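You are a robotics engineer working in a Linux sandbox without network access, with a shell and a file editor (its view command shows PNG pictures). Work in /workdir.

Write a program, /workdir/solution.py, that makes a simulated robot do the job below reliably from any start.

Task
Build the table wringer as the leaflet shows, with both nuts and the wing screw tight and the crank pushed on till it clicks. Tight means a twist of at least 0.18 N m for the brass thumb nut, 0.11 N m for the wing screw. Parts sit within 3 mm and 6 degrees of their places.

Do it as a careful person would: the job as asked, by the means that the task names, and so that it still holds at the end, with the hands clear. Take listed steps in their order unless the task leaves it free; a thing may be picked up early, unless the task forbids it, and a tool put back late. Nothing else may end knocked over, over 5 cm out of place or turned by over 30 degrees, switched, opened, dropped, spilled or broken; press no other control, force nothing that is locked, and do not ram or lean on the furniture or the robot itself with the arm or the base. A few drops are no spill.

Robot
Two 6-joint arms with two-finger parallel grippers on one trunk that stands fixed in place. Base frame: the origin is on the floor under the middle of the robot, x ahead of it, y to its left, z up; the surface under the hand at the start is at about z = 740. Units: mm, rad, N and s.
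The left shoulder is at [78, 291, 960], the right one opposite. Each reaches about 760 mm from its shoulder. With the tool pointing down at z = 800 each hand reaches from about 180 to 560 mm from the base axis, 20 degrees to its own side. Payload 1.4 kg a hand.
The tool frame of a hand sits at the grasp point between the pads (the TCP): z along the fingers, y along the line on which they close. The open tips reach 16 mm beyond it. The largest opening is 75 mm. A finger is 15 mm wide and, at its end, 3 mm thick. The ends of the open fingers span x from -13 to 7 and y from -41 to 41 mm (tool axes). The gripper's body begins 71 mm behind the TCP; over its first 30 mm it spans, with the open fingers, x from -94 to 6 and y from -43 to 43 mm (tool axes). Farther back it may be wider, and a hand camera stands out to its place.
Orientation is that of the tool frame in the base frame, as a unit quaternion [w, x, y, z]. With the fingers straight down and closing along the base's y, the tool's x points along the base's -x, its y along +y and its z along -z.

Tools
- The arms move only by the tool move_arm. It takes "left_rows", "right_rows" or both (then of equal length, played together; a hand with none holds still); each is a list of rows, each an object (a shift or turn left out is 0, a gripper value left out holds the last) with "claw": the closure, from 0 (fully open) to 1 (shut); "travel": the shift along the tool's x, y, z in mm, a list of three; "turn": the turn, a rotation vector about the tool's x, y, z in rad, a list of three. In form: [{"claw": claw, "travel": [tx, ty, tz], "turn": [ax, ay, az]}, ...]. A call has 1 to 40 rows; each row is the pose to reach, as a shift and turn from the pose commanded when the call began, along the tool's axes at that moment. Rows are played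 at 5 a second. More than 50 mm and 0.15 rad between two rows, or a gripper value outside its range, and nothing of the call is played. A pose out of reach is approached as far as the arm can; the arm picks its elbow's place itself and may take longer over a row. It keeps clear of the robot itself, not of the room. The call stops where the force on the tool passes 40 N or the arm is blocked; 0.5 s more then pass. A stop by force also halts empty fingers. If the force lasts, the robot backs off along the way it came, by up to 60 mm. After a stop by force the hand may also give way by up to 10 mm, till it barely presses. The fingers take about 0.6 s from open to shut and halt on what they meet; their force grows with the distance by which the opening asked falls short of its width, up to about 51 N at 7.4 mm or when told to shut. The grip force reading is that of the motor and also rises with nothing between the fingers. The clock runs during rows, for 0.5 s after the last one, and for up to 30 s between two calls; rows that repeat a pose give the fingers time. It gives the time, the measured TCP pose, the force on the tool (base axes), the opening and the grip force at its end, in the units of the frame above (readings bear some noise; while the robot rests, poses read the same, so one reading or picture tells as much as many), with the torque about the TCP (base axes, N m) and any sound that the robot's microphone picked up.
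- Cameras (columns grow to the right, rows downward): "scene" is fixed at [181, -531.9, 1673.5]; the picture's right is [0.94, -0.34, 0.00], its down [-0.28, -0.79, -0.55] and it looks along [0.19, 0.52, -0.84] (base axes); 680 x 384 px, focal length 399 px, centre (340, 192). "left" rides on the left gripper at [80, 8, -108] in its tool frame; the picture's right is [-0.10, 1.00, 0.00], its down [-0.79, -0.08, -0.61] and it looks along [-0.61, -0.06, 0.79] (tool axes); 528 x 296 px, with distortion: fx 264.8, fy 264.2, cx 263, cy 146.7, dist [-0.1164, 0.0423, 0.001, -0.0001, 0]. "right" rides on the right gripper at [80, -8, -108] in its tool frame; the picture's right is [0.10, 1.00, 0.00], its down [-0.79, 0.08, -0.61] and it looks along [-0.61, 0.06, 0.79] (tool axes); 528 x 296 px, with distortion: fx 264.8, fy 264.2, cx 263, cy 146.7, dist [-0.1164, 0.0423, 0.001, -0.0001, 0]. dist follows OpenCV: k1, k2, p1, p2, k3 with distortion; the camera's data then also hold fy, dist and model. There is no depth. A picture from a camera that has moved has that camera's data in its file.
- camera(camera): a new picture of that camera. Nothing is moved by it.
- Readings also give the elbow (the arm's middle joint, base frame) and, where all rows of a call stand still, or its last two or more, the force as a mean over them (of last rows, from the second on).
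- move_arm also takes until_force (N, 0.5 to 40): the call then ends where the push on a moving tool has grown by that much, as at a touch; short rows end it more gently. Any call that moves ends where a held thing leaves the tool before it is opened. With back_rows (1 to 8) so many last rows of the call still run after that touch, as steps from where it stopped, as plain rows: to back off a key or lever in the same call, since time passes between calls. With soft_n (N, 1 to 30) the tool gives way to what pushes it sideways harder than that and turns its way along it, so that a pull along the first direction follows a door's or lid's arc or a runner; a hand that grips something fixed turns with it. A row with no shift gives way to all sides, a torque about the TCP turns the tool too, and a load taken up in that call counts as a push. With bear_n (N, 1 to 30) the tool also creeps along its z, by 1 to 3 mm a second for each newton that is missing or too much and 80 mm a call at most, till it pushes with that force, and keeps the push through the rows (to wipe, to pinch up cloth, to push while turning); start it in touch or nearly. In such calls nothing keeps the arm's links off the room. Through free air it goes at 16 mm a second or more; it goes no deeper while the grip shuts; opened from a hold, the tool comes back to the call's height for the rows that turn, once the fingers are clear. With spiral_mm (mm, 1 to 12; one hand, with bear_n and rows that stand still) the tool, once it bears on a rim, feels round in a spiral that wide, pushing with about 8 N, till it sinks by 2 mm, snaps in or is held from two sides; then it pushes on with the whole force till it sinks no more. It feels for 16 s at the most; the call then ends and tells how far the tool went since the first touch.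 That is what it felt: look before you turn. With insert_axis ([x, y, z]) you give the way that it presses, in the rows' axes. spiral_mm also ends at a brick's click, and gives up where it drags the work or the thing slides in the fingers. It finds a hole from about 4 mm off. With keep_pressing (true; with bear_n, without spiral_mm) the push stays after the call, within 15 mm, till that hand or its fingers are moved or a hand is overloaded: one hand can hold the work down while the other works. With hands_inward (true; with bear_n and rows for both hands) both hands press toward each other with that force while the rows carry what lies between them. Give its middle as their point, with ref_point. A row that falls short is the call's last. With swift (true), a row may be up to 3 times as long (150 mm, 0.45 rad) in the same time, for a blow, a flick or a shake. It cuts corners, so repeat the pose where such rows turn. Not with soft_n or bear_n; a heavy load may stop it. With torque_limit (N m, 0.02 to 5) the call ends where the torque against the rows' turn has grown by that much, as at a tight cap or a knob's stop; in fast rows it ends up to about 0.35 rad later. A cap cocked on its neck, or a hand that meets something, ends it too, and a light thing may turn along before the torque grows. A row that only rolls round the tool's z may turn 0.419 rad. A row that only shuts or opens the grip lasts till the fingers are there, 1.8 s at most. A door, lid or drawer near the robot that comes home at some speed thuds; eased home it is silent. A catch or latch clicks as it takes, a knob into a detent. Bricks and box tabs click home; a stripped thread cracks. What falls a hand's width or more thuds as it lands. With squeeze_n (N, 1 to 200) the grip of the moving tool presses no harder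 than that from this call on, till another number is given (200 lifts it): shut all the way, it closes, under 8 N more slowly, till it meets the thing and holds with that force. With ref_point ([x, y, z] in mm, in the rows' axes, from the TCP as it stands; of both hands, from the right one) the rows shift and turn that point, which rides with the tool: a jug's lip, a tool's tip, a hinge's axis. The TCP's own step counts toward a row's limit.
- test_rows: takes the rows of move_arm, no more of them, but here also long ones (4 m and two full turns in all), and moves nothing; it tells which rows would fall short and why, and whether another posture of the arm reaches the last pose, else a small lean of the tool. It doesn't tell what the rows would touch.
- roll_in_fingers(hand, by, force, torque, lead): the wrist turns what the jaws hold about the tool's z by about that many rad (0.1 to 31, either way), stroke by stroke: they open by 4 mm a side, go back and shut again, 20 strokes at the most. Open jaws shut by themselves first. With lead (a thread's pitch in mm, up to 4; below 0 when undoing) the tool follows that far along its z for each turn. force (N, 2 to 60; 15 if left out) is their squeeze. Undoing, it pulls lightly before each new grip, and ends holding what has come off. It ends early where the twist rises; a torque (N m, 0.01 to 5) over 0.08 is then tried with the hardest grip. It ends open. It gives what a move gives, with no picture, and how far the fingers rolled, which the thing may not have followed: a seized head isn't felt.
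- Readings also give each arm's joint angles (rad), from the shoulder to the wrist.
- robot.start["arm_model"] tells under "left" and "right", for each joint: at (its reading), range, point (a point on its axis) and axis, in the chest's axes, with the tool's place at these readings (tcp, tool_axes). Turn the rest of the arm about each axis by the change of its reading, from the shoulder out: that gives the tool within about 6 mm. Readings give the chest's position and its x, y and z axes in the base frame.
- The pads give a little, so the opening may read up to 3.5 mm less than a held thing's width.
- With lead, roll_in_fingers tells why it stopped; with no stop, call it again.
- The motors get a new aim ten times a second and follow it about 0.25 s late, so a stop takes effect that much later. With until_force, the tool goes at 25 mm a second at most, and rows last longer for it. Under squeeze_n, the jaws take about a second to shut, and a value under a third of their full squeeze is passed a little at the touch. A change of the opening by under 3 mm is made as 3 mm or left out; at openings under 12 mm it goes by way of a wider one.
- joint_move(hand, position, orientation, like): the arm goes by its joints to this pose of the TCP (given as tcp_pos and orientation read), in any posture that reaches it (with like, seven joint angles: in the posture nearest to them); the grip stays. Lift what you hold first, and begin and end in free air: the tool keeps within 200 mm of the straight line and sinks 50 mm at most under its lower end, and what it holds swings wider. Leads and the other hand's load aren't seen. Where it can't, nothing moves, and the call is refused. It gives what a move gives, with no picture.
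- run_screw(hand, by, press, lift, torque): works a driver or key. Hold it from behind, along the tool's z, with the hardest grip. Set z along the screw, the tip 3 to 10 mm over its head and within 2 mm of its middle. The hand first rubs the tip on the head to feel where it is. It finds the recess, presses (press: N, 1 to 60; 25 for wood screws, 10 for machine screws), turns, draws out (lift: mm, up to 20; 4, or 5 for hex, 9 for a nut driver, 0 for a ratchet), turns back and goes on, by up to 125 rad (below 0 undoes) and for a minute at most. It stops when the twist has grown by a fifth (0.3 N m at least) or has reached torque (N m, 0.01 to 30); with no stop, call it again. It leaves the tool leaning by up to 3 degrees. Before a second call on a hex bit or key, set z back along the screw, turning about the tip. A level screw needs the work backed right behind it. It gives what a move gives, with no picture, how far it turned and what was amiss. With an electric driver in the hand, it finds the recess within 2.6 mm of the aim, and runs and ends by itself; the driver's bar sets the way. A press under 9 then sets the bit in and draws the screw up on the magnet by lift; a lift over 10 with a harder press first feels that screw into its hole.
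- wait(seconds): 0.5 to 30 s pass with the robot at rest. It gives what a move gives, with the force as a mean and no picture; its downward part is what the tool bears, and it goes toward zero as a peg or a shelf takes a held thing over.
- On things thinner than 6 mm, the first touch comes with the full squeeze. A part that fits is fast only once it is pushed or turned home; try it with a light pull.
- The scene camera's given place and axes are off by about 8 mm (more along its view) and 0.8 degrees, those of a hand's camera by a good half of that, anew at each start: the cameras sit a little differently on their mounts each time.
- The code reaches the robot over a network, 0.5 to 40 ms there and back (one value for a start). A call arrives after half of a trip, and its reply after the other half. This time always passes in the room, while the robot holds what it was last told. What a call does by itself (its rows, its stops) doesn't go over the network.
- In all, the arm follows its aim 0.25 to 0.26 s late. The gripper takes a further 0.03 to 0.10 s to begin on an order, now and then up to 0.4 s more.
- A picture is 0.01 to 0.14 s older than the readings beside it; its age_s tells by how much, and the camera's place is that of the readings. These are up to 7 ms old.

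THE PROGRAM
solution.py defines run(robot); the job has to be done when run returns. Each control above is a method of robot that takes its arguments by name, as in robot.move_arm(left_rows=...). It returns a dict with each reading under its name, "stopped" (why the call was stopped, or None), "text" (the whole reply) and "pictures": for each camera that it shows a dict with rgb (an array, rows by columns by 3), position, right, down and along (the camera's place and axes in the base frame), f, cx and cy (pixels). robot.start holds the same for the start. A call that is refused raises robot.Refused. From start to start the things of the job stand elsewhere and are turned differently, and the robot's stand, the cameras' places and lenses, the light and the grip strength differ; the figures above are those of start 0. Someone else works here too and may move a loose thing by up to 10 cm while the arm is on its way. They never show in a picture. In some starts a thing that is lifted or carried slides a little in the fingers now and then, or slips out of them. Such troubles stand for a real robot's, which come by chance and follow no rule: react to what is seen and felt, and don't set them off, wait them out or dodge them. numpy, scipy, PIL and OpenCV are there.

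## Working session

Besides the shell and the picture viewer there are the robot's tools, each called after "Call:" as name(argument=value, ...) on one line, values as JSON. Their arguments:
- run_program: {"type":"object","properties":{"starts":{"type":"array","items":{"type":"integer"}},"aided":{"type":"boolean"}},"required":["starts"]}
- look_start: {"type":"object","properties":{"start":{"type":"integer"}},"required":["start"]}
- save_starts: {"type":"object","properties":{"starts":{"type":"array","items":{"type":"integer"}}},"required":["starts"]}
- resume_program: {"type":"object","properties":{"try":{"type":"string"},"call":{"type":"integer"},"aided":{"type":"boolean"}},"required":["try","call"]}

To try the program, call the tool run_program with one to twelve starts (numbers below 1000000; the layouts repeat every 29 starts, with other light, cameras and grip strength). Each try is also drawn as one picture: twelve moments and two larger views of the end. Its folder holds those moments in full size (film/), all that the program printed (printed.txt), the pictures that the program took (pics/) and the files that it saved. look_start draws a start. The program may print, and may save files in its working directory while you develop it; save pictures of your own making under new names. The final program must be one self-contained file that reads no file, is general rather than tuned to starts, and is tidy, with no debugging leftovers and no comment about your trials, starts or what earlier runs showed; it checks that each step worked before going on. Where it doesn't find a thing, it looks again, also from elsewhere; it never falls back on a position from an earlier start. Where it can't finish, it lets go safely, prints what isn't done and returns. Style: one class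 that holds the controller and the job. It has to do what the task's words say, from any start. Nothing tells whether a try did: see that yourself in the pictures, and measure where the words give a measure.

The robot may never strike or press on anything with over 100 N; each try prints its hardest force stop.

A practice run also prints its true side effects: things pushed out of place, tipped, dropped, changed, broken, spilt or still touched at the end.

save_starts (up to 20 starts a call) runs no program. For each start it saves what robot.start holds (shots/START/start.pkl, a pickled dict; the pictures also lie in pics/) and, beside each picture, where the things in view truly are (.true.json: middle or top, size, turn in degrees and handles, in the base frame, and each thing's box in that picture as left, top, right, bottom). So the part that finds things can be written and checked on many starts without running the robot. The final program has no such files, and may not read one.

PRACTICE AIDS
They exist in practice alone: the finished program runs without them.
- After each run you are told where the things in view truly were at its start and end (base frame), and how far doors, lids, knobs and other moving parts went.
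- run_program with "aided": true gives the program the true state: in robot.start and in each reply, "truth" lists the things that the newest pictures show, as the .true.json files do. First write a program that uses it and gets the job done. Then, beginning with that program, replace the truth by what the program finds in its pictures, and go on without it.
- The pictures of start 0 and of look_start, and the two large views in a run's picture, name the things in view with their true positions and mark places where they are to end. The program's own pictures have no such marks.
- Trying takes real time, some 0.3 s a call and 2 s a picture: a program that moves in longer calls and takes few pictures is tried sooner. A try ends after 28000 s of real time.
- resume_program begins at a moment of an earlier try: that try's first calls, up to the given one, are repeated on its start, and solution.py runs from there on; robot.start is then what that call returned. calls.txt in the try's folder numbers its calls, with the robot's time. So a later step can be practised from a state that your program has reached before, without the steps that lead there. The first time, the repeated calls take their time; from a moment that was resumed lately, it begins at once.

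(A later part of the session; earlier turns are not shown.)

View /workdir/tmp/a.png

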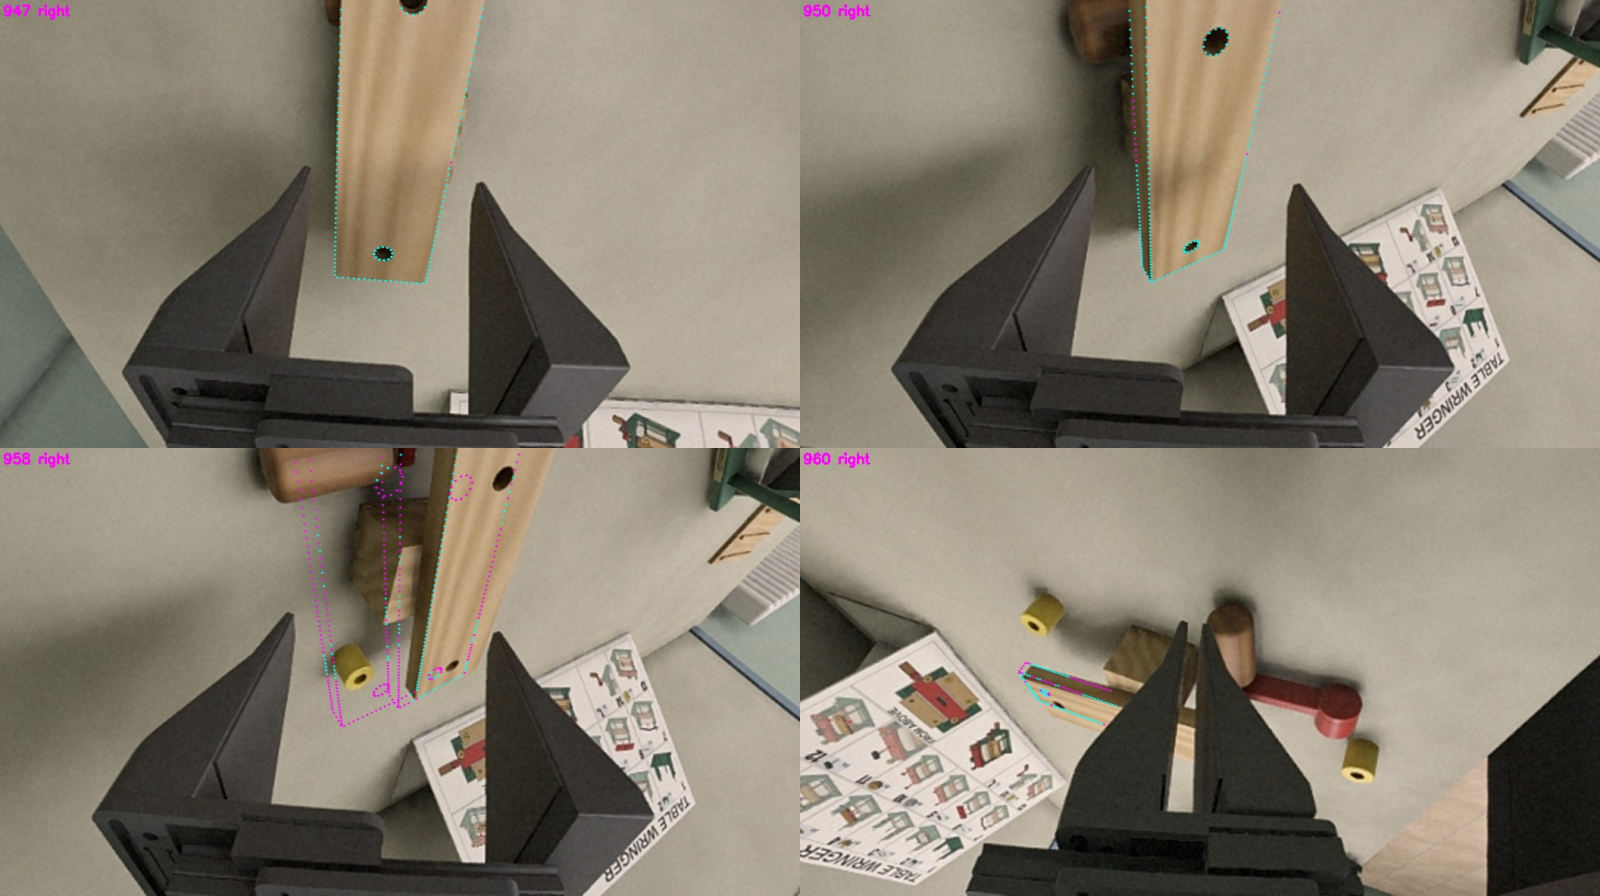

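```bash
cd /workdir; cat src/a_head.py src/b_geometry.py src/c_arm.py src/i_motion.py; cat mk.sh; cat dev/s10.py; cat dev/hooks.py 2>/dev/null | head -150
```

```text
"""Builds the table wringer with two soft arms and their hand cameras.

Every part has a solid model. Models are fitted to the edges in the pictures, and one Kalman
filter keeps both the places of the things and the errors of the arms. Grips and paths are
chosen by checking reach and clearance against the same models. Units are mm, rad, N and s.
"""
from functools import lru_cache
from itertools import product
from types import SimpleNamespace as Record

import cv2
import numpy as np
from scipy.ndimage import map_coordinates
from scipy.sparse.csgraph import dijkstra
from scipy.spatial.transform import Rotation

DEG = np.pi / 180
TABLE = 740.0
HANDS = ("left", "right")
SIDE = {"left": 1, "right": -1}
OTHER = {"left": "right", "right": "left"}
OPEN = 75.0


class Setback(Exception):
    """A step went wrong, and may be tried again."""


# ---------------------------------------------------------------------------------------------
# Poses are 4 x 4 matrices; all of these functions also take stacks of them.

def shift(x, y=None, z=None):
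    p = np.asarray(x, float) if y is None else np.stack(np.broadcast_arrays(x, y, z), -1)
    T = np.tile(np.eye(4), p.shape[:-1] + (1, 1))
    T[..., :3, 3] = p
    return T


def spin(axis, angle):
    i, j = {"x": (1, 2), "y": (2, 0), "z": (0, 1)}[axis]
    T = np.tile(np.eye(4), np.shape(angle) + (1, 1))
    T[..., i, i] = T[..., j, j] = np.cos(angle)
    T[..., j, i] = np.sin(angle)
    T[..., i, j] = -np.sin(angle)
    return T


def twist(v):
    """The pose with the shift v[:3] and the rotation vector v[3:]."""
    v = np.array(v, float)
    T = shift(v[..., :3])
    turn = Rotation.from_rotvec(v[..., 3:].reshape(-1, 3))
    T[..., :3, :3] = turn.as_matrix().reshape(v.shape[:-1] + (3, 3))
    return T


def untwist(T):
    turn = Rotation.from_matrix(T[..., :3, :3].reshape(-1, 3, 3)).as_rotvec()
    return np.concatenate([T[..., :3, 3], turn.reshape(T.shape[:-2] + (3,))], -1)


def inv(T):
    back = np.swapaxes(T[..., :3, :3], -1, -2)
    out = shift(-(back @ T[..., :3, 3:])[..., 0])
    out[..., :3, :3] = back
    return out


def apply(T, points):
    points = np.asarray(points, float)
    if points.ndim == 1:
        return T[..., :3, :3] @ points + T[..., :3, 3]
    return points @ np.swapaxes(T[..., :3, :3], -1, -2) + T[..., None, :3, 3]


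def norm(v):
    return np.linalg.norm(v, axis=-1)


def unit(v):
    return np.asarray(v, float) / np.maximum(norm(v), 1e-9)[..., None]


def wrap(angle, period=2 * np.pi):
    return (angle + period / 2) % period - period / 2


def yaw_of(T):
    return np.arctan2(T[..., 1, 0] - T[..., 0, 1], T[..., 0, 0] + T[..., 1, 1])


def flat(x, y, yaw, z=TABLE):
    return shift(x, y, z) @ spin("z", yaw)


def about(point, turn):
    """The motion that turns by `turn` about a point."""
    return shift(point) @ turn @ shift(-np.asarray(point, float))


def between(A, B, steps):
    """Poses on the straight way from A to B, without A."""
    return A @ twist(np.outer(np.arange(1, steps + 1) / steps, untwist(inv(A) @ B)))


def apply_planes(planes, points):
    """How far points lie outside a convex outline in x and y, given by its planes."""
    return (points[..., :2] @ planes[:, :2].T + planes[:, 2]).max(-1)


def outside(points, zone):
    """How far points lie outside a rectangle (x from, x to, half its width in y)."""
    x, y = points[..., 0], points[..., 1]
    dx, dy = np.maximum(zone[0] - x, x - zone[1]), abs(y) - zone[2]
    return np.where((dx > 0) & (dy > 0), np.hypot(dx, dy), np.maximum(dx, dy))


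def grid(*axes):
    """All combinations of the given values, one array for each axis."""
    return [a.ravel() for a in np.meshgrid(*axes, indexing="ij")]


# ---------------------------------------------------------------------------------------------
# The arm. Its six angles are: turret, shoulder, elbow, wrist pitch, wrist yaw and roll.

DOWN = np.diag([-1.0, 1.0, -1.0, 1.0])
WRIST_TO_TCP = np.array([-44.0, 0.0, -166.3])
UPPER_ARM, FOREARM, FOREARM_BEND = 264.0, np.hypot(245, 60), np.arctan2(60, 245)
LINK_MASSES = ((1.3, (0, 0, 140)), (1.0, (130, 0, 50)), (0.45, (10, 0, -55)),
               (0.4, (0, 0, -20)), (0.7, (-10, 0, -90)))

# The errors of an arm that the filter estimates, and how large they may be at first.
OFFSET, LOCAL, FLEX, STAND, TOOL = (slice(0, 6), slice(6, 12), slice(12, 16), slice(16, 21),
                                    slice(21, 26))
ARM_SPREAD = np.r_[np.array([1.2, 1.2, 1.2, 2.2, 2.2, 2.2]) * DEG, [0.1 * DEG] * 6,
                   np.array([0.1, 0.1, 0.3, 0.5]) * DEG, [7, 7, 5, 0.7 * DEG, 0.7 * DEG],
                   [1, 1, 1, 0.2 * DEG, 0.2 * DEG]]
ARM_USUAL = np.r_[np.zeros(12), np.array([0.05, 0.05, 0.3, 1.0]) * DEG, np.zeros(10)]


def shoulder(hand):
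    return np.array([60.0, 300.0 * SIDE[hand], 960.0])


def links(hand, q):
    """The poses of the five links beyond the turret."""
    q = np.moveaxis(q, -1, 0)
    upper = shift(shoulder(hand)) @ spin("z", q[0]) @ shift(20, 0, 0) @ spin("y", q[1])
    fore = upper @ shift(0, 0, UPPER_ARM) @ spin("y", q[2] - np.pi / 2)
    pitch = fore @ shift(245, 0, 60) @ spin("y", q[3] - np.pi / 2)
    yaw = pitch @ shift(0, 0, -74) @ spin("x", q[4])
    return [upper, fore, pitch, yaw, yaw @ spin("z", q[5])]


def forward(hand, q):
    return links(hand, q)[-1] @ shift(WRIST_TO_TCP) @ DOWN


def inverse(hand, T):
    """The angles for a tool pose, and how far they stay from their limits (below 0: too far)."""
    M = (T @ DOWN)[..., :3, :3]
    wrist = T[..., :3, 3] - M @ WRIST_TO_TCP - shoulder(hand)
    turret = np.arctan2(wrist[..., 1], wrist[..., 0])
    N = spin("z", -turret)[..., :3, :3] @ M
    yaw = -np.arcsin(np.clip(N[..., 1, 2], -1, 1))
    lean = np.arctan2(N[..., 0, 2], N[..., 2, 2])
    roll = np.arctan2(N[..., 1, 0], N[..., 1, 1])
    out = norm(wrist[..., :2]) - 20 + 74 * np.sin(lean)
    up = wrist[..., 2] + 74 * np.cos(lean)
    span = np.hypot(out, up)
    bend = np.arccos(np.clip((span ** 2 - UPPER_ARM ** 2 - FOREARM ** 2)
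                             / (2 * UPPER_ARM * FOREARM), -1, 1))
    lift = np.arctan2(out, up) - np.arctan2(FOREARM * np.sin(bend),
                                            UPPER_ARM + FOREARM * np.cos(bend))
    elbow = bend + FOREARM_BEND
    pitch = lean + np.pi - lift - elbow
    margin = np.min([1.536 - abs(pitch), 1.536 - abs(yaw), 2.059 - abs(roll), lift + 1.2,
                     2.059 - lift, 2.9 - elbow, 1.7 - abs(turret),
                     (UPPER_ARM + FOREARM - span) / 150], 0)
    return np.stack([turret, lift, elbow, pitch, yaw, roll], -1), margin


def joint_span(a, b):
    """Roughly how far the hand goes between two postures."""
    return norm((a - b) * (330, 330, 300, 200, 170, 120))


def true_tool(hand, q, errors):
    """Where the tool truly is when the joints read q."""
    frames = links(hand, q)
    torques = []
    for joint, axis in enumerate((1, 1, 1, 0)):
        lever = sum(mass * (apply(T, centre) - frames[joint][..., :3, 3])
                    for T, (mass, centre) in zip(frames[joint:], LINK_MASSES[joint:]))
        torques.append((np.cross(lever, [0, 0, -9.81e-3]) * frames[joint][..., :3, axis]).sum(-1))
    bent = q + errors[..., OFFSET] + errors[..., LOCAL]
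    bent[..., 1:5] += errors[..., FLEX] * np.stack(torques, -1)
    none = np.zeros(errors.shape[:-1] + (1,))
    stand = about(shoulder(hand), twist(np.concatenate([errors[..., STAND], none], -1)))
    return stand @ forward(hand, bent) @ twist(np.concatenate([errors[..., TOOL], none], -1))


def pointing(hand, x, y, z, yaw, tilt):
    """A tool pose; y and the yaw (degrees) count toward the hand's own side."""
    return flat(x, y * SIDE[hand], yaw * SIDE[hand] * DEG, z) @ spin("y", -tilt * DEG) @ DOWN


PARKED = {hand: pointing(hand, 220, 520, 1020, 40, 10) for hand in HANDS}

# Cuts through a finger: place along the tool's z, reach along its -x, thickness.
FINGER = np.array([(16, -4.5, 2.8), (1, -17, 5.3), (-12, -29, 7.5), (-30, -48, 14.5),
                   (-50, -90, 23), (-65, -94, 29)])
FINGER_BACK = 6.5
CAMERA_MOUNT = {"left": (79.8, 7.9, -108.2, -0.4969, -0.5472, 1.602),
                "right": (79.8, -7.8, -107.0, -0.5339, -0.4835, 1.4159)}


def finger_cuts(width, side):
    """The four corners of each cut through one finger."""
    return np.array([[(x, side * (width / 2 + y), z) for x in (reach, FINGER_BACK) for y in (0, t)]
                     for z, reach, t in FINGER])


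@lru_cache(None)
def hand_balls(hand, width):
    """The hand as balls (x, y, z, radius) in the tool's axes."""
    balls = []
    for z in (14.6, 10, 5, 0, -5, -11, -17, -24, -31, -39, -48, -56):
        reach, thick = (np.interp(-z, -FINGER[:, 0], FINGER[:, k]) for k in (1, 2))
        r = min(thick / 2, 9)
        for x in np.linspace(reach + r, FINGER_BACK - r, int((FINGER_BACK - reach) / (r + 2)) + 1):
            for y in {r, thick - r}:
                balls += [(x, side * (width / 2 + y), z, r) for side in (1, -1)]
    balls += [(x, y, z, 9) for x in np.linspace(-85, -2, 7) for y in np.linspace(-40, 40, 7)
              for z in (-66, -78)]
    balls += [(-44, 0, z, 33) for z in (-105, -130, -155, -180)]
    eye = 8 * SIDE[hand]
    balls += [(x, eye * x / 80, -117, 9) for x in (0, 15, 30, 45, 60, 72)]
    balls.append((87, eye, -117, 21))
    return np.array(balls)


# Balls round the forearm and the wrist: link, centre and radius.
ARM_BALLS = [(1, (x, 0, 60), 38) for x in (40, 90, 140, 195, 245)] + [
    (2, (0, 0, -35), 36), (2, (0, 0, -74), 36), (2, (35, 0, -74), 33), (2, (62, 0, -74), 33)]


    # -- moving: an order is a pose as the motors read it, all other poses are true ones --------

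    def call(self, control, **arguments):
        self.reply = getattr(self.robot, control)(**arguments)
        return self.reply

    def reading(self, hand):
        T = shift(self.reply[hand + "_tcp_pos"])
        T[:3, :3] = Rotation.from_quat(np.roll(self.reply[hand + "_orientation"], -1)).as_matrix()
        return T

    def width(self, hand):
        return self.reply[hand + "_width"]

    def truly(self, hand, order):
        return true_tool(hand, inverse(hand, order)[0], self.errors[hand])

    def tool(self, hand):
        return self.truly(hand, self.reading(hand))

    def aim(self, hand, T, rounds=3):
        """The order that brings the tool to a pose."""
        order = T
        for _ in range(rounds):
            q = inverse(hand, order)[0]
            order = T @ inv(true_tool(hand, q, self.errors[hand])) @ forward(hand, q)
        return order

    def reach(self, hand, T):
        return inverse(hand, self.aim(hand, T, 1))[1]

    def play(self, hand, orders, opening=None, hold=2, **options):
        """Plays orders as rows; tells whether they ran to their end."""
        orders = list(orders) + [orders[-1]] * hold
        while orders:
            steps = untwist(inv(self.order[hand]) @ np.array(orders[:40]))
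            count = int(np.argmax(np.r_[norm(steps[:, 3:]) > 2.3, True]))
            rows = [{"travel": v[:3].tolist(), "turn": v[3:].tolist()} for v in steps[:count]]
            if opening is not None:
                self.opening[hand] = opening
                rows[0]["claw"] = float(1 - opening / OPEN)
            if self.call("move_arm", **{hand + "_rows": rows}, **options)["stopped"]:
                self.order[hand] = self.reading(hand)
                if self.load[hand] and "left the tool" in self.reply["stopped"]:
                    self.lose(hand)
                return False
            self.order[hand], orders = orders[count - 1], orders[count:]
        return True

    def lose(self, hand):
        """Notes that a thing has fallen from the fingers."""
        thing = self.load[hand]
        thing.pose, thing.hand, thing.lost = self.tool(hand) @ thing.held, None, True
        self.load[hand] = None
        raise Setback(f"the {thing.kind} slipped from the fingers")

    def line(self, start, orders, step):
        """Rows from one order through others, at most `step` apart."""
        rows = [start]
        for order, mm in zip(orders, np.broadcast_to(step, len(orders))):
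            v = untwist(inv(rows[-1]) @ order)
            count = max(norm(v[:3]) / mm, norm(v[3:]) / min(0.11, mm / 120), 1)
            rows += list(between(rows[-1], order, int(np.ceil(count))))
        return rows[1:]

    def move(self, hand, poses, step=25.0, **options):
        """Goes straight through one or more poses."""
        orders = self.aim(hand, np.reshape(poses, (-1, 4, 4)))
        return self.play(hand, self.line(self.order[hand], orders, step), **options)

    def settle(self, hand):
        """In free air the reading tells where the order truly leads."""
        self.order[hand] = between(self.order[hand], self.reading(hand), 2)[0]

    def relax(self, hand):
        """Takes the strain out of an arm that holds something fixed."""
        self.play(hand, self.line(self.order[hand], [shift(0, 0, -1) @ self.reading(hand)], 6))

    def set_fingers(self, hand, opening, **options):
        self.play(hand, [self.order[hand]], float(np.clip(opening, 0, OPEN)), hold=1, **options)

    def look(self, hand):
        pic = picture(self.robot.camera(camera=hand)["pictures"][hand])
        pic.hand, pic.q = hand, inverse(hand, pic.given @ inv(self.given[hand]))[0]
        pic.hidden = hand_mask(pic, self.mount[hand], self.width(hand))
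        return pic

    # -- clearance and paths --------------------------------------------------------------------

    def balls(self, hand, tools, opening):
        """The centres (for each tool pose) and the radii of the balls round a hand and its arm."""
        own, frames = hand_balls(hand, round(opening)), links(hand, inverse(hand, tools)[0])
        arm = np.stack([apply(frames[link], centre) for link, centre, _ in ARM_BALLS], -2)
        return (np.concatenate([apply(tools, own[:, :3]), arm], -2),
                np.r_[own[:, 3], [radius for *_, radius in ARM_BALLS]])

    def gaps(self, points, but=()):
        """How far points (in groups) are from the things on the table."""
        gap = np.full(points.shape[:-1], FAR)
        low, high = points.min(-2), points.max(-2)
        for thing in self.things:
            if thing.hand or thing.lost or any(thing is other for other in but):
                continue
            corners = apply(thing.pose, thing.model.corners)
            a, b = corners.min(0) - FAR, corners.max(0) + FAR
            rows = np.flatnonzero(((high > a) & (low < b)).all(-1))
            i, j = np.nonzero(((points[rows] > a) & (points[rows] < b)).all(-1))
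            near = rows[i], j
            gap[near] = np.minimum(gap[near], distance(thing.model, apply(inv(thing.pose), points[near])))
        return gap

    def clearance(self, hand, tools, opening, but=(), load=None, alone=False):
        """The least gap round the hand, and what it holds, at each of a stack of poses."""
        centres, radii = self.balls(hand, tools, opening)
        if load:
            skin = apply(load.held, load.model.points[::len(load.model.points) // 120 + 1])
            centres = np.concatenate([centres, apply(tools, skin)], 1)
            radii = np.r_[radii, np.zeros(len(skin))]
        x, y, z = np.moveaxis(centres, -1, 0)
        body = np.min([np.maximum(np.maximum(x - 163, z - 862), abs(y) - 490), np.hypot(x - 30, y) - 70,
                       np.maximum(np.hypot(x - 60, abs(y) - 300) - 75, z - 1040)], 0)
        camera = apply(inv(links(hand, inverse(hand, tools)[0])[0]) @ tools, (87, 0, -117))
        floor = (z - radii).min(1) - TABLE
        gap = np.min([(self.gaps(centres, but) - radii).min(1), 3 * (body - radii).min(1),
                      2 * (norm(camera[:, :2]) - 65), floor + 5 * np.clip(floor - 1, 0, 1)], 0)
        if alone:
            return gap
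        others, sizes = self.balls(OTHER[hand], self.tool(OTHER[hand]), OPEN)
        others = others[sizes > 20][None, :, None] - centres[:, None, radii > 20]
        return np.minimum(gap, (norm(others) - 115).min((1, 2)))

    def route(self, hand, goal, wanted):
        """Rows on a clear way to a pose, or None. Two trees of paths grow till they meet."""
        load = self.load[hand]
        opening = self.width(hand) if load else self.opening[hand]
        ends = np.array([self.truly(hand, self.order[hand]), goal])
        room = self.clearance(hand, ends, opening, load=load)
        start, end = inverse(hand, np.array([self.order[hand], self.aim(hand, goal)]))[0]

        def extend(a, b):
            q = np.linspace(a, b, int(joint_span(a, b) / 18) + 2)[1:]
            tools = true_tool(hand, q, self.errors[hand])
            gap = self.clearance(hand, tools, opening, load=load)
            away = norm(tools[:, None, :3, 3] - ends[:, :3, 3])
            clear = gap >= np.minimum((np.minimum(room, 12) - 2 + 0.15 * away).min(1), wanted)
            return Record(q=q[:np.argmin(np.r_[clear, False])], gap=gap, whole=clear.all())

        trees, path = ([[start]], [[end]]), [start, end] if extend(start, end).whole else None
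        for turn, target in enumerate(self.postures(hand, start, end) if path is None else ()):
            for tree in trees[::1 - 2 * (turn % 2)]:
                chain = tree[np.argmin(joint_span(np.array([c[-1] for c in tree]), target))]
                grown = extend(chain[-1], target)
                if not len(grown.q):
                    break
                target = grown.q[-1 if grown.whole else len(grown.q) * 2 // 3]
                tree.append(chain + [target])
            else:
                if grown.whole:
                    path = trees[0][-1] + trees[1][-1][-2::-1]
                    break
        if path is None:
            return None
        for _ in range(24 * (len(path) > 2)):
            i, j = sorted(self.random.choice(len(path) - 1, 2, replace=False))
            a, b = (path[k] + (path[k + 1] - path[k]) * self.random.random() for k in (i, j))
            if extend(a, b).whole:
                path = path[:i + 1] + [a, b] + path[j + 1:]
        q = np.concatenate([[start]] + [np.linspace(a, b, int(joint_span(a, b) / 12) + 2)[1:]
                                        for a, b in zip(path, path[1:])])
        return self.pace(hand, q, self.clearance(hand, true_tool(hand, q, self.errors[hand]),
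                                                 opening, load=load))

    def postures(self, hand, start, end, count=300):
        """Random joint angles above the way between two postures, the first ones near to it."""
        share = np.clip(self.random.uniform(-0.4, 1.4, (count, 1)), 0, 1)
        spread = np.minimum(0.4 + np.arange(count) / 80, 1.6)[:, None]
        noise = self.random.normal(size=(count, 6)) * spread * (40, 40, 0, 0.2, 0.2, 0.35)
        noise[:, 2] = self.random.uniform(20, 260, count)
        q = inverse(hand, shift(noise[:, :3]) @ forward(hand, start + share * (end - start))
                    @ twist(noise * (0, 0, 0, 1, 1, 1)))[0]
        q[:, 3] = np.minimum(q[:, 3], 1.45)
        return q[inverse(hand, forward(hand, q))[1] > 0.05]

    @staticmethod
    def pace(hand, q, gap):
        """Spreads rows over a path of joint angles, the closer the less room there is."""
        tools = forward(hand, q)
        v = untwist(inv(tools[:-1]) @ tools[1:])
        step = np.clip(1.3 * np.minimum(gap[1:], gap[:-1]), 12, 44)
        rows = np.r_[0, np.cumsum(np.maximum(norm(v[:, :3]) / step, norm(v[:, 3:]) / 0.1) + 1e-6)]
        at = np.linspace(0, rows[-1], int(rows[-1]) + 2)[1:]
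        return forward(hand, np.stack([np.interp(at, rows, joint) for joint in q.T], 1))

    def travel(self, hand, goal, opening=None):
        """Goes to a pose in free air; the other hand makes room first."""
        if norm(self.reading(OTHER[hand])[:3, 3] - PARKED[OTHER[hand]][:3, 3]) > 60:
            self.go(OTHER[hand], PARKED[OTHER[hand]])
        self.go(hand, goal, opening)

    def go(self, hand, goal, opening=None):
        """The fingers narrow as the hand sets out, and widen only once it is there."""
        narrow = None if opening is None else min(opening, self.opening[hand])
        self.opening[hand] = self.opening[hand] if narrow is None else narrow
        for wanted in (20, 12, 6):
            rows = self.route(hand, goal, wanted)
            if rows is not None:
                break
        else:
            raise Setback(f"the {hand} hand finds no clear way")
        if not self.play(hand, self.line(self.order[hand], rows, 48), narrow, 2 * (narrow == opening)):
            raise Setback(f"the {hand} hand was stopped: {self.reply['stopped']}")
        if narrow != opening:
            self.set_fingers(hand, opening)

#!/bin/bash
# mk.sh script.py [checkpoints]
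cd /workdir; cat src/[a-y]*.py > solution.py; echo >> solution.py; cat dev/hooks.py >> solution.py
S=$1; shift; echo -n "CK=[" >> solution.py; for c in "$@"; do echo -n "'$(ls /workdir/runs/$c*)'," >> solution.py; done; echo "]" >> solution.py
cat $S >> solution.py; python3 -m py_compile solution.py && grep -n "^CK=" solution.py
def script(s): s.job()
# development hooks, appended to the concatenated source
import pickle as _pk, time as _t, os as _os, traceback as _tb, glob as _glob
np.set_printoptions(suppress=True,precision=1,linewidth=200)
class _Count:
    def __init__(s,r,n): s._r=r; s.n=n; s.Refused=r.Refused; s.start=r.start; s.truth=None
    def __getattr__(s,k):
        f=getattr(s._r,k)
        def g(**a):
            s.n+=1; r=f(**a); s.truth=r.get('truth') or s.truth; return r
        return g
class _P(_pk.Pickler):
    def persistent_id(s,o):
        if isinstance(o,Record):
            for k,m in SHAPES.items():
                if o is m: return k
            for i,st in enumerate(STEPS):
                for j,m in enumerate(st):
                    if o is m: return (i,j)
class _U(_pk.Unpickler):
    def persistent_load(s,k): return SHAPES[k] if isinstance(k,str) else STEPS[k[0]][k[1]]
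def LOG(*a):
    with open('log.txt','a') as f: print(*a,file=f)
def dd(T): v=untwist(T); return f'{v[:3]} {v[3:]/DEG}'
class Dev(Wringer):
    def __init__(s,robot,ck=None):
        s.npic=0; s.last=None
        if ck:
            s.__dict__.update(_U(open(ck,'rb')).load()); s.robot=_Count(robot,s.n); s.npic=0
            for t in s.things: t.__dict__.setdefault('sits',bool(t.seat))
        else: super().__init__(_Count(robot,0))
        s.t0=_t.process_time()
    def log(s,*a): LOG(f"{s.robot.n} {s.reply['time']:.0f}s",*a)
    def ck(s,name):
        s.n=s.robot.n; d={k:v for k,v in s.__dict__.items() if k not in('robot','last')}; d['reply']={k:v for k,v in s.reply.items() if k not in('pictures',)}
        _P(open(f'ck{s.n:04d}_{name}.pkl','wb')).dump(d); s.log('CK',name,f'cpu {_t.process_time()-s.t0:.0f}')
    def call(s,c,**a):
        r=super().call(c,**a); t=r['text']
        if r['stopped'] or c!='move_arm' or 'reach' in t or 'hear' in t or 'sound' in t.lower(): s.log('  >',c,'|',' '.join(l for l in t.split('\n') if not l.startswith(('left_','right_','chest','time:','left j','right j')))[:260])
        return r
    def flush(s):
        pic=s.last
        if pic is None: return
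        s.last=None; im=cv2.resize((255*(pic.rgb/255.)**.8).astype('u1'),None,fx=2,fy=2,interpolation=cv2.INTER_CUBIC)
        for f in pic.fits:
            if f.count:
                for u,ok in zip(f.uv,f.edges.found): cv2.circle(im,tuple((((u+.5)*2-.5)*16).astype(int)),12,(0,255,255) if ok else (255,0,255),-1,cv2.LINE_AA,4)
        cv2.putText(im,f'{pic.n} {pic.hand}',(4,20),0,.6,(255,0,255),2); _os.makedirs('ov',exist_ok=True); cv2.imwrite(f'ov/{pic.n:04d}.jpg',im[...,::-1],[1,90])
        _P(open(f'ov/{pic.n:04d}.pkl','wb')).dump(dict(pic={**{k:v for k,v in vars(pic).items() if k not in('odds','fits','rgb')},'rgb':pic.rgb.astype('u1')},state=pic.state))
    def snap(s): 
        import copy
        return dict(things=[copy.copy(t) for t in s.things],errors=copy.deepcopy(s.errors),cov=s.cov.astype('f4'),mount=s.mount,seen_at=dict(s.seen_at),truth=s.robot.truth)
    def look(s,h):
        s.flush(); p=super().look(h); p.fits=[]; p.n=s.robot.n; p.state=s.snap(); s.last=p; return p
    def note(s,pic,f):
        if f.count: f.uv=project(pic,apply(f.T,f.edges.points)); pic.fits.append(f)
    def measure(s,pic,th,*a,**k):
        T0=inv(s.eye(pic))@th.pose; f=super().measure(pic,th,*a,**k); s.note(pic,f)
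        if s.table is not None: s.log(f'  meas {pic.n} {th.kind} share {f.share:.2f} n {f.count:.0f} sur {f.surprise:.0f} {"" if f.good else "BAD"}',dd(inv(T0)@f.T))
        return f
    def check_load(s,h,pic,*a,**k):
        th=s.load[h]; g=th.gripped; f=super().check_load(h,pic,*a,**k); s.note(pic,f); s.log(f'  load {pic.n} {th.kind} share {f.share:.2f} n {f.count:.0f} w {s.width(h)}',dd(th.held@inv(g))); return f
    def plan(s,th,goal,*a,**k):
        t=_t.process_time(); L=super().plan(th,goal,*a,**k); g=GRIPS[th.kind]
        for l in L:
            k=norm((g.poses-l.grip).reshape(-1,16)).argmin(); s.log(f'PLAN {th.kind} {l.hand} cost {l.cost:.1f} tilt {g.tilts[k]} lean {g.leans[k]} at',apply(l.grip,[0,0,9]),l.start.pose[:3,3],'->',l.end.poses[l.last][:3,3],f'cpu {_t.process_time()-t:.1f}')
        return L
    def approach(s,h,T,*a,**k):
        n=s.robot.n; r=super().approach(h,T,*a,**k); s.log(f'  appr calls {s.robot.n-n} miss',(s.tool(h)-T)[:3,3],'F',s.reply[h+'_force']); return r
    def route(s,h,g,*a,**k):
        t=_t.process_time(); r=super().route(h,g,*a,**k); t=_t.process_time()-t
        if t>1 or r is None: s.log(f'  route cpu {t:.1f} rows',None if r is None else len(r))
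        return r
    def swing(s,e,a,h,g,w):
        want=s.frame.pose@swinging(e,a,1.); s.log('SWING',e,round(a/DEG),h,w,dd(g)); super().swing(e,a,h,g,w); s.log('  frame',s.frame.pose[:2,3],round(yaw_of(s.frame.pose)/DEG),'miss',dd(inv(want)@s.frame.pose)); s.ck('swing')
    def walks(s,b):
        W=super().walks(b); s.log('walks',len(W),*[(round(float(w.cost),1),[(int(e),round(a/DEG)) for e,a in w.swings],[t.kind for t in w.in_way],w.pose[:2,3].round(),round(yaw_of(w.pose)/DEG)) for w in W[:1]]); return W
    def move(s,h,*a,**k):
        r=super().move(h,*a,**k)
        if getattr(s,'verb',0): s.log('    mv',dd(inv(s.order[h])@s.reading(h)),'dz',round((s.reading(h)-s.order[h])[2,3],1),'F',s.reply[h+'_force'],s.reply[h+'_torque'],s.width(h))
        return r
    def gauge(s,pic,th,hs):
        global seek
        o=seek; F=[]
        def sk(*a,**k): F.append(o(*a,**k)); return F[-1]
        seek=sk; h=super().gauge(pic,th,hs); seek=o
        f=max(F,key=lambda f:f.share*(f.count>=12)); s.note(pic,f)
        s.log(f'  GAUGE {pic.n} {th.kind}',h,' '.join(f'{f.share:.2f}/{f.count:.0f}' for f in F[:5]),untwist(inv(s.frame.pose@th.seat.pose)@s.eye(pic)@f.T)[3:]/DEG); return h
    def advance(s,leg,*a,**k):
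        r=super().advance(leg,*a,**k); s.trace=getattr(s,'trace',[])+[s.offset(leg)]; return r
    def creep(s,leg,ax,mm,*a,**k):
        s.trace=[s.offset(leg)]; r=super().creep(leg,ax,mm,*a,**k); s.log(f'  creep to {mm:.1f}',r,' '.join('%.1f,%.1f,%.1f'%tuple(o) for o in s.trace[:1]+s.trace[1:][-5:]),'F',s.reply[leg.hand+'_force']); return r
    def wiggle(s,leg,*a): r=super().wiggle(leg,*a); s.log('  WIGGLE',r,s.offset(leg)); return r
    def recover(s):
        if any(s.load.values()) or any(t.lost for t in s.things): s.log('RECOVER')
        super().recover()
    def set_fingers(s,h,o,**k):
        if k.get('squeeze_n')==200: s.log('    end of stroke tq',s.reply[h+'_torque'][2],'F',s.reply[h+'_force'],s.width(h))
        super().set_fingers(h,o,**k)
    def install(s,sp):
        s.log('INSTALL',sp.kind,sp.pose[:3,3])
        try: super().install(sp)
        except Setback as e: s.log('SETBACK',e); raise
        s.ck(sp.kind.replace(' ','')); s.done=getattr(s,'done',0)+1
    def job(s,upto=99):
        if s.frame is None: s.learn_cameras(); s.survey(); s.ck('survey')
        if not any(t.seat for t in s.things): s.persist(s.place_frame); s.ck('placed')
        L=[sp for st in STEPS for sp in st]; n=sum(bool(t.seat) for t in s.things)
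        for sp in L[n-getattr(s,'redo',0):upto]: s.persist(s.install,sp)
    def dump(s):
        for t in s.things: s.log('   ',t.kind,apply(t.pose,t.model.middle),round(yaw_of(t.pose)/DEG),'lost' if t.lost else '')
def run(robot):
    ck=None
    for f in CK:
        if abs(_U(open(f,'rb')).load()['reply']['time']-robot.start['time'])<.06 and robot.start['time']>0: ck=f
    assert ck or robot.start['time']==0
    s=Dev(robot,ck)
    try: script(s)
    except Exception: LOG(_tb.format_exc()); print(_tb.format_exc()[-600:]); s.ck('crash')
    s.flush()
```

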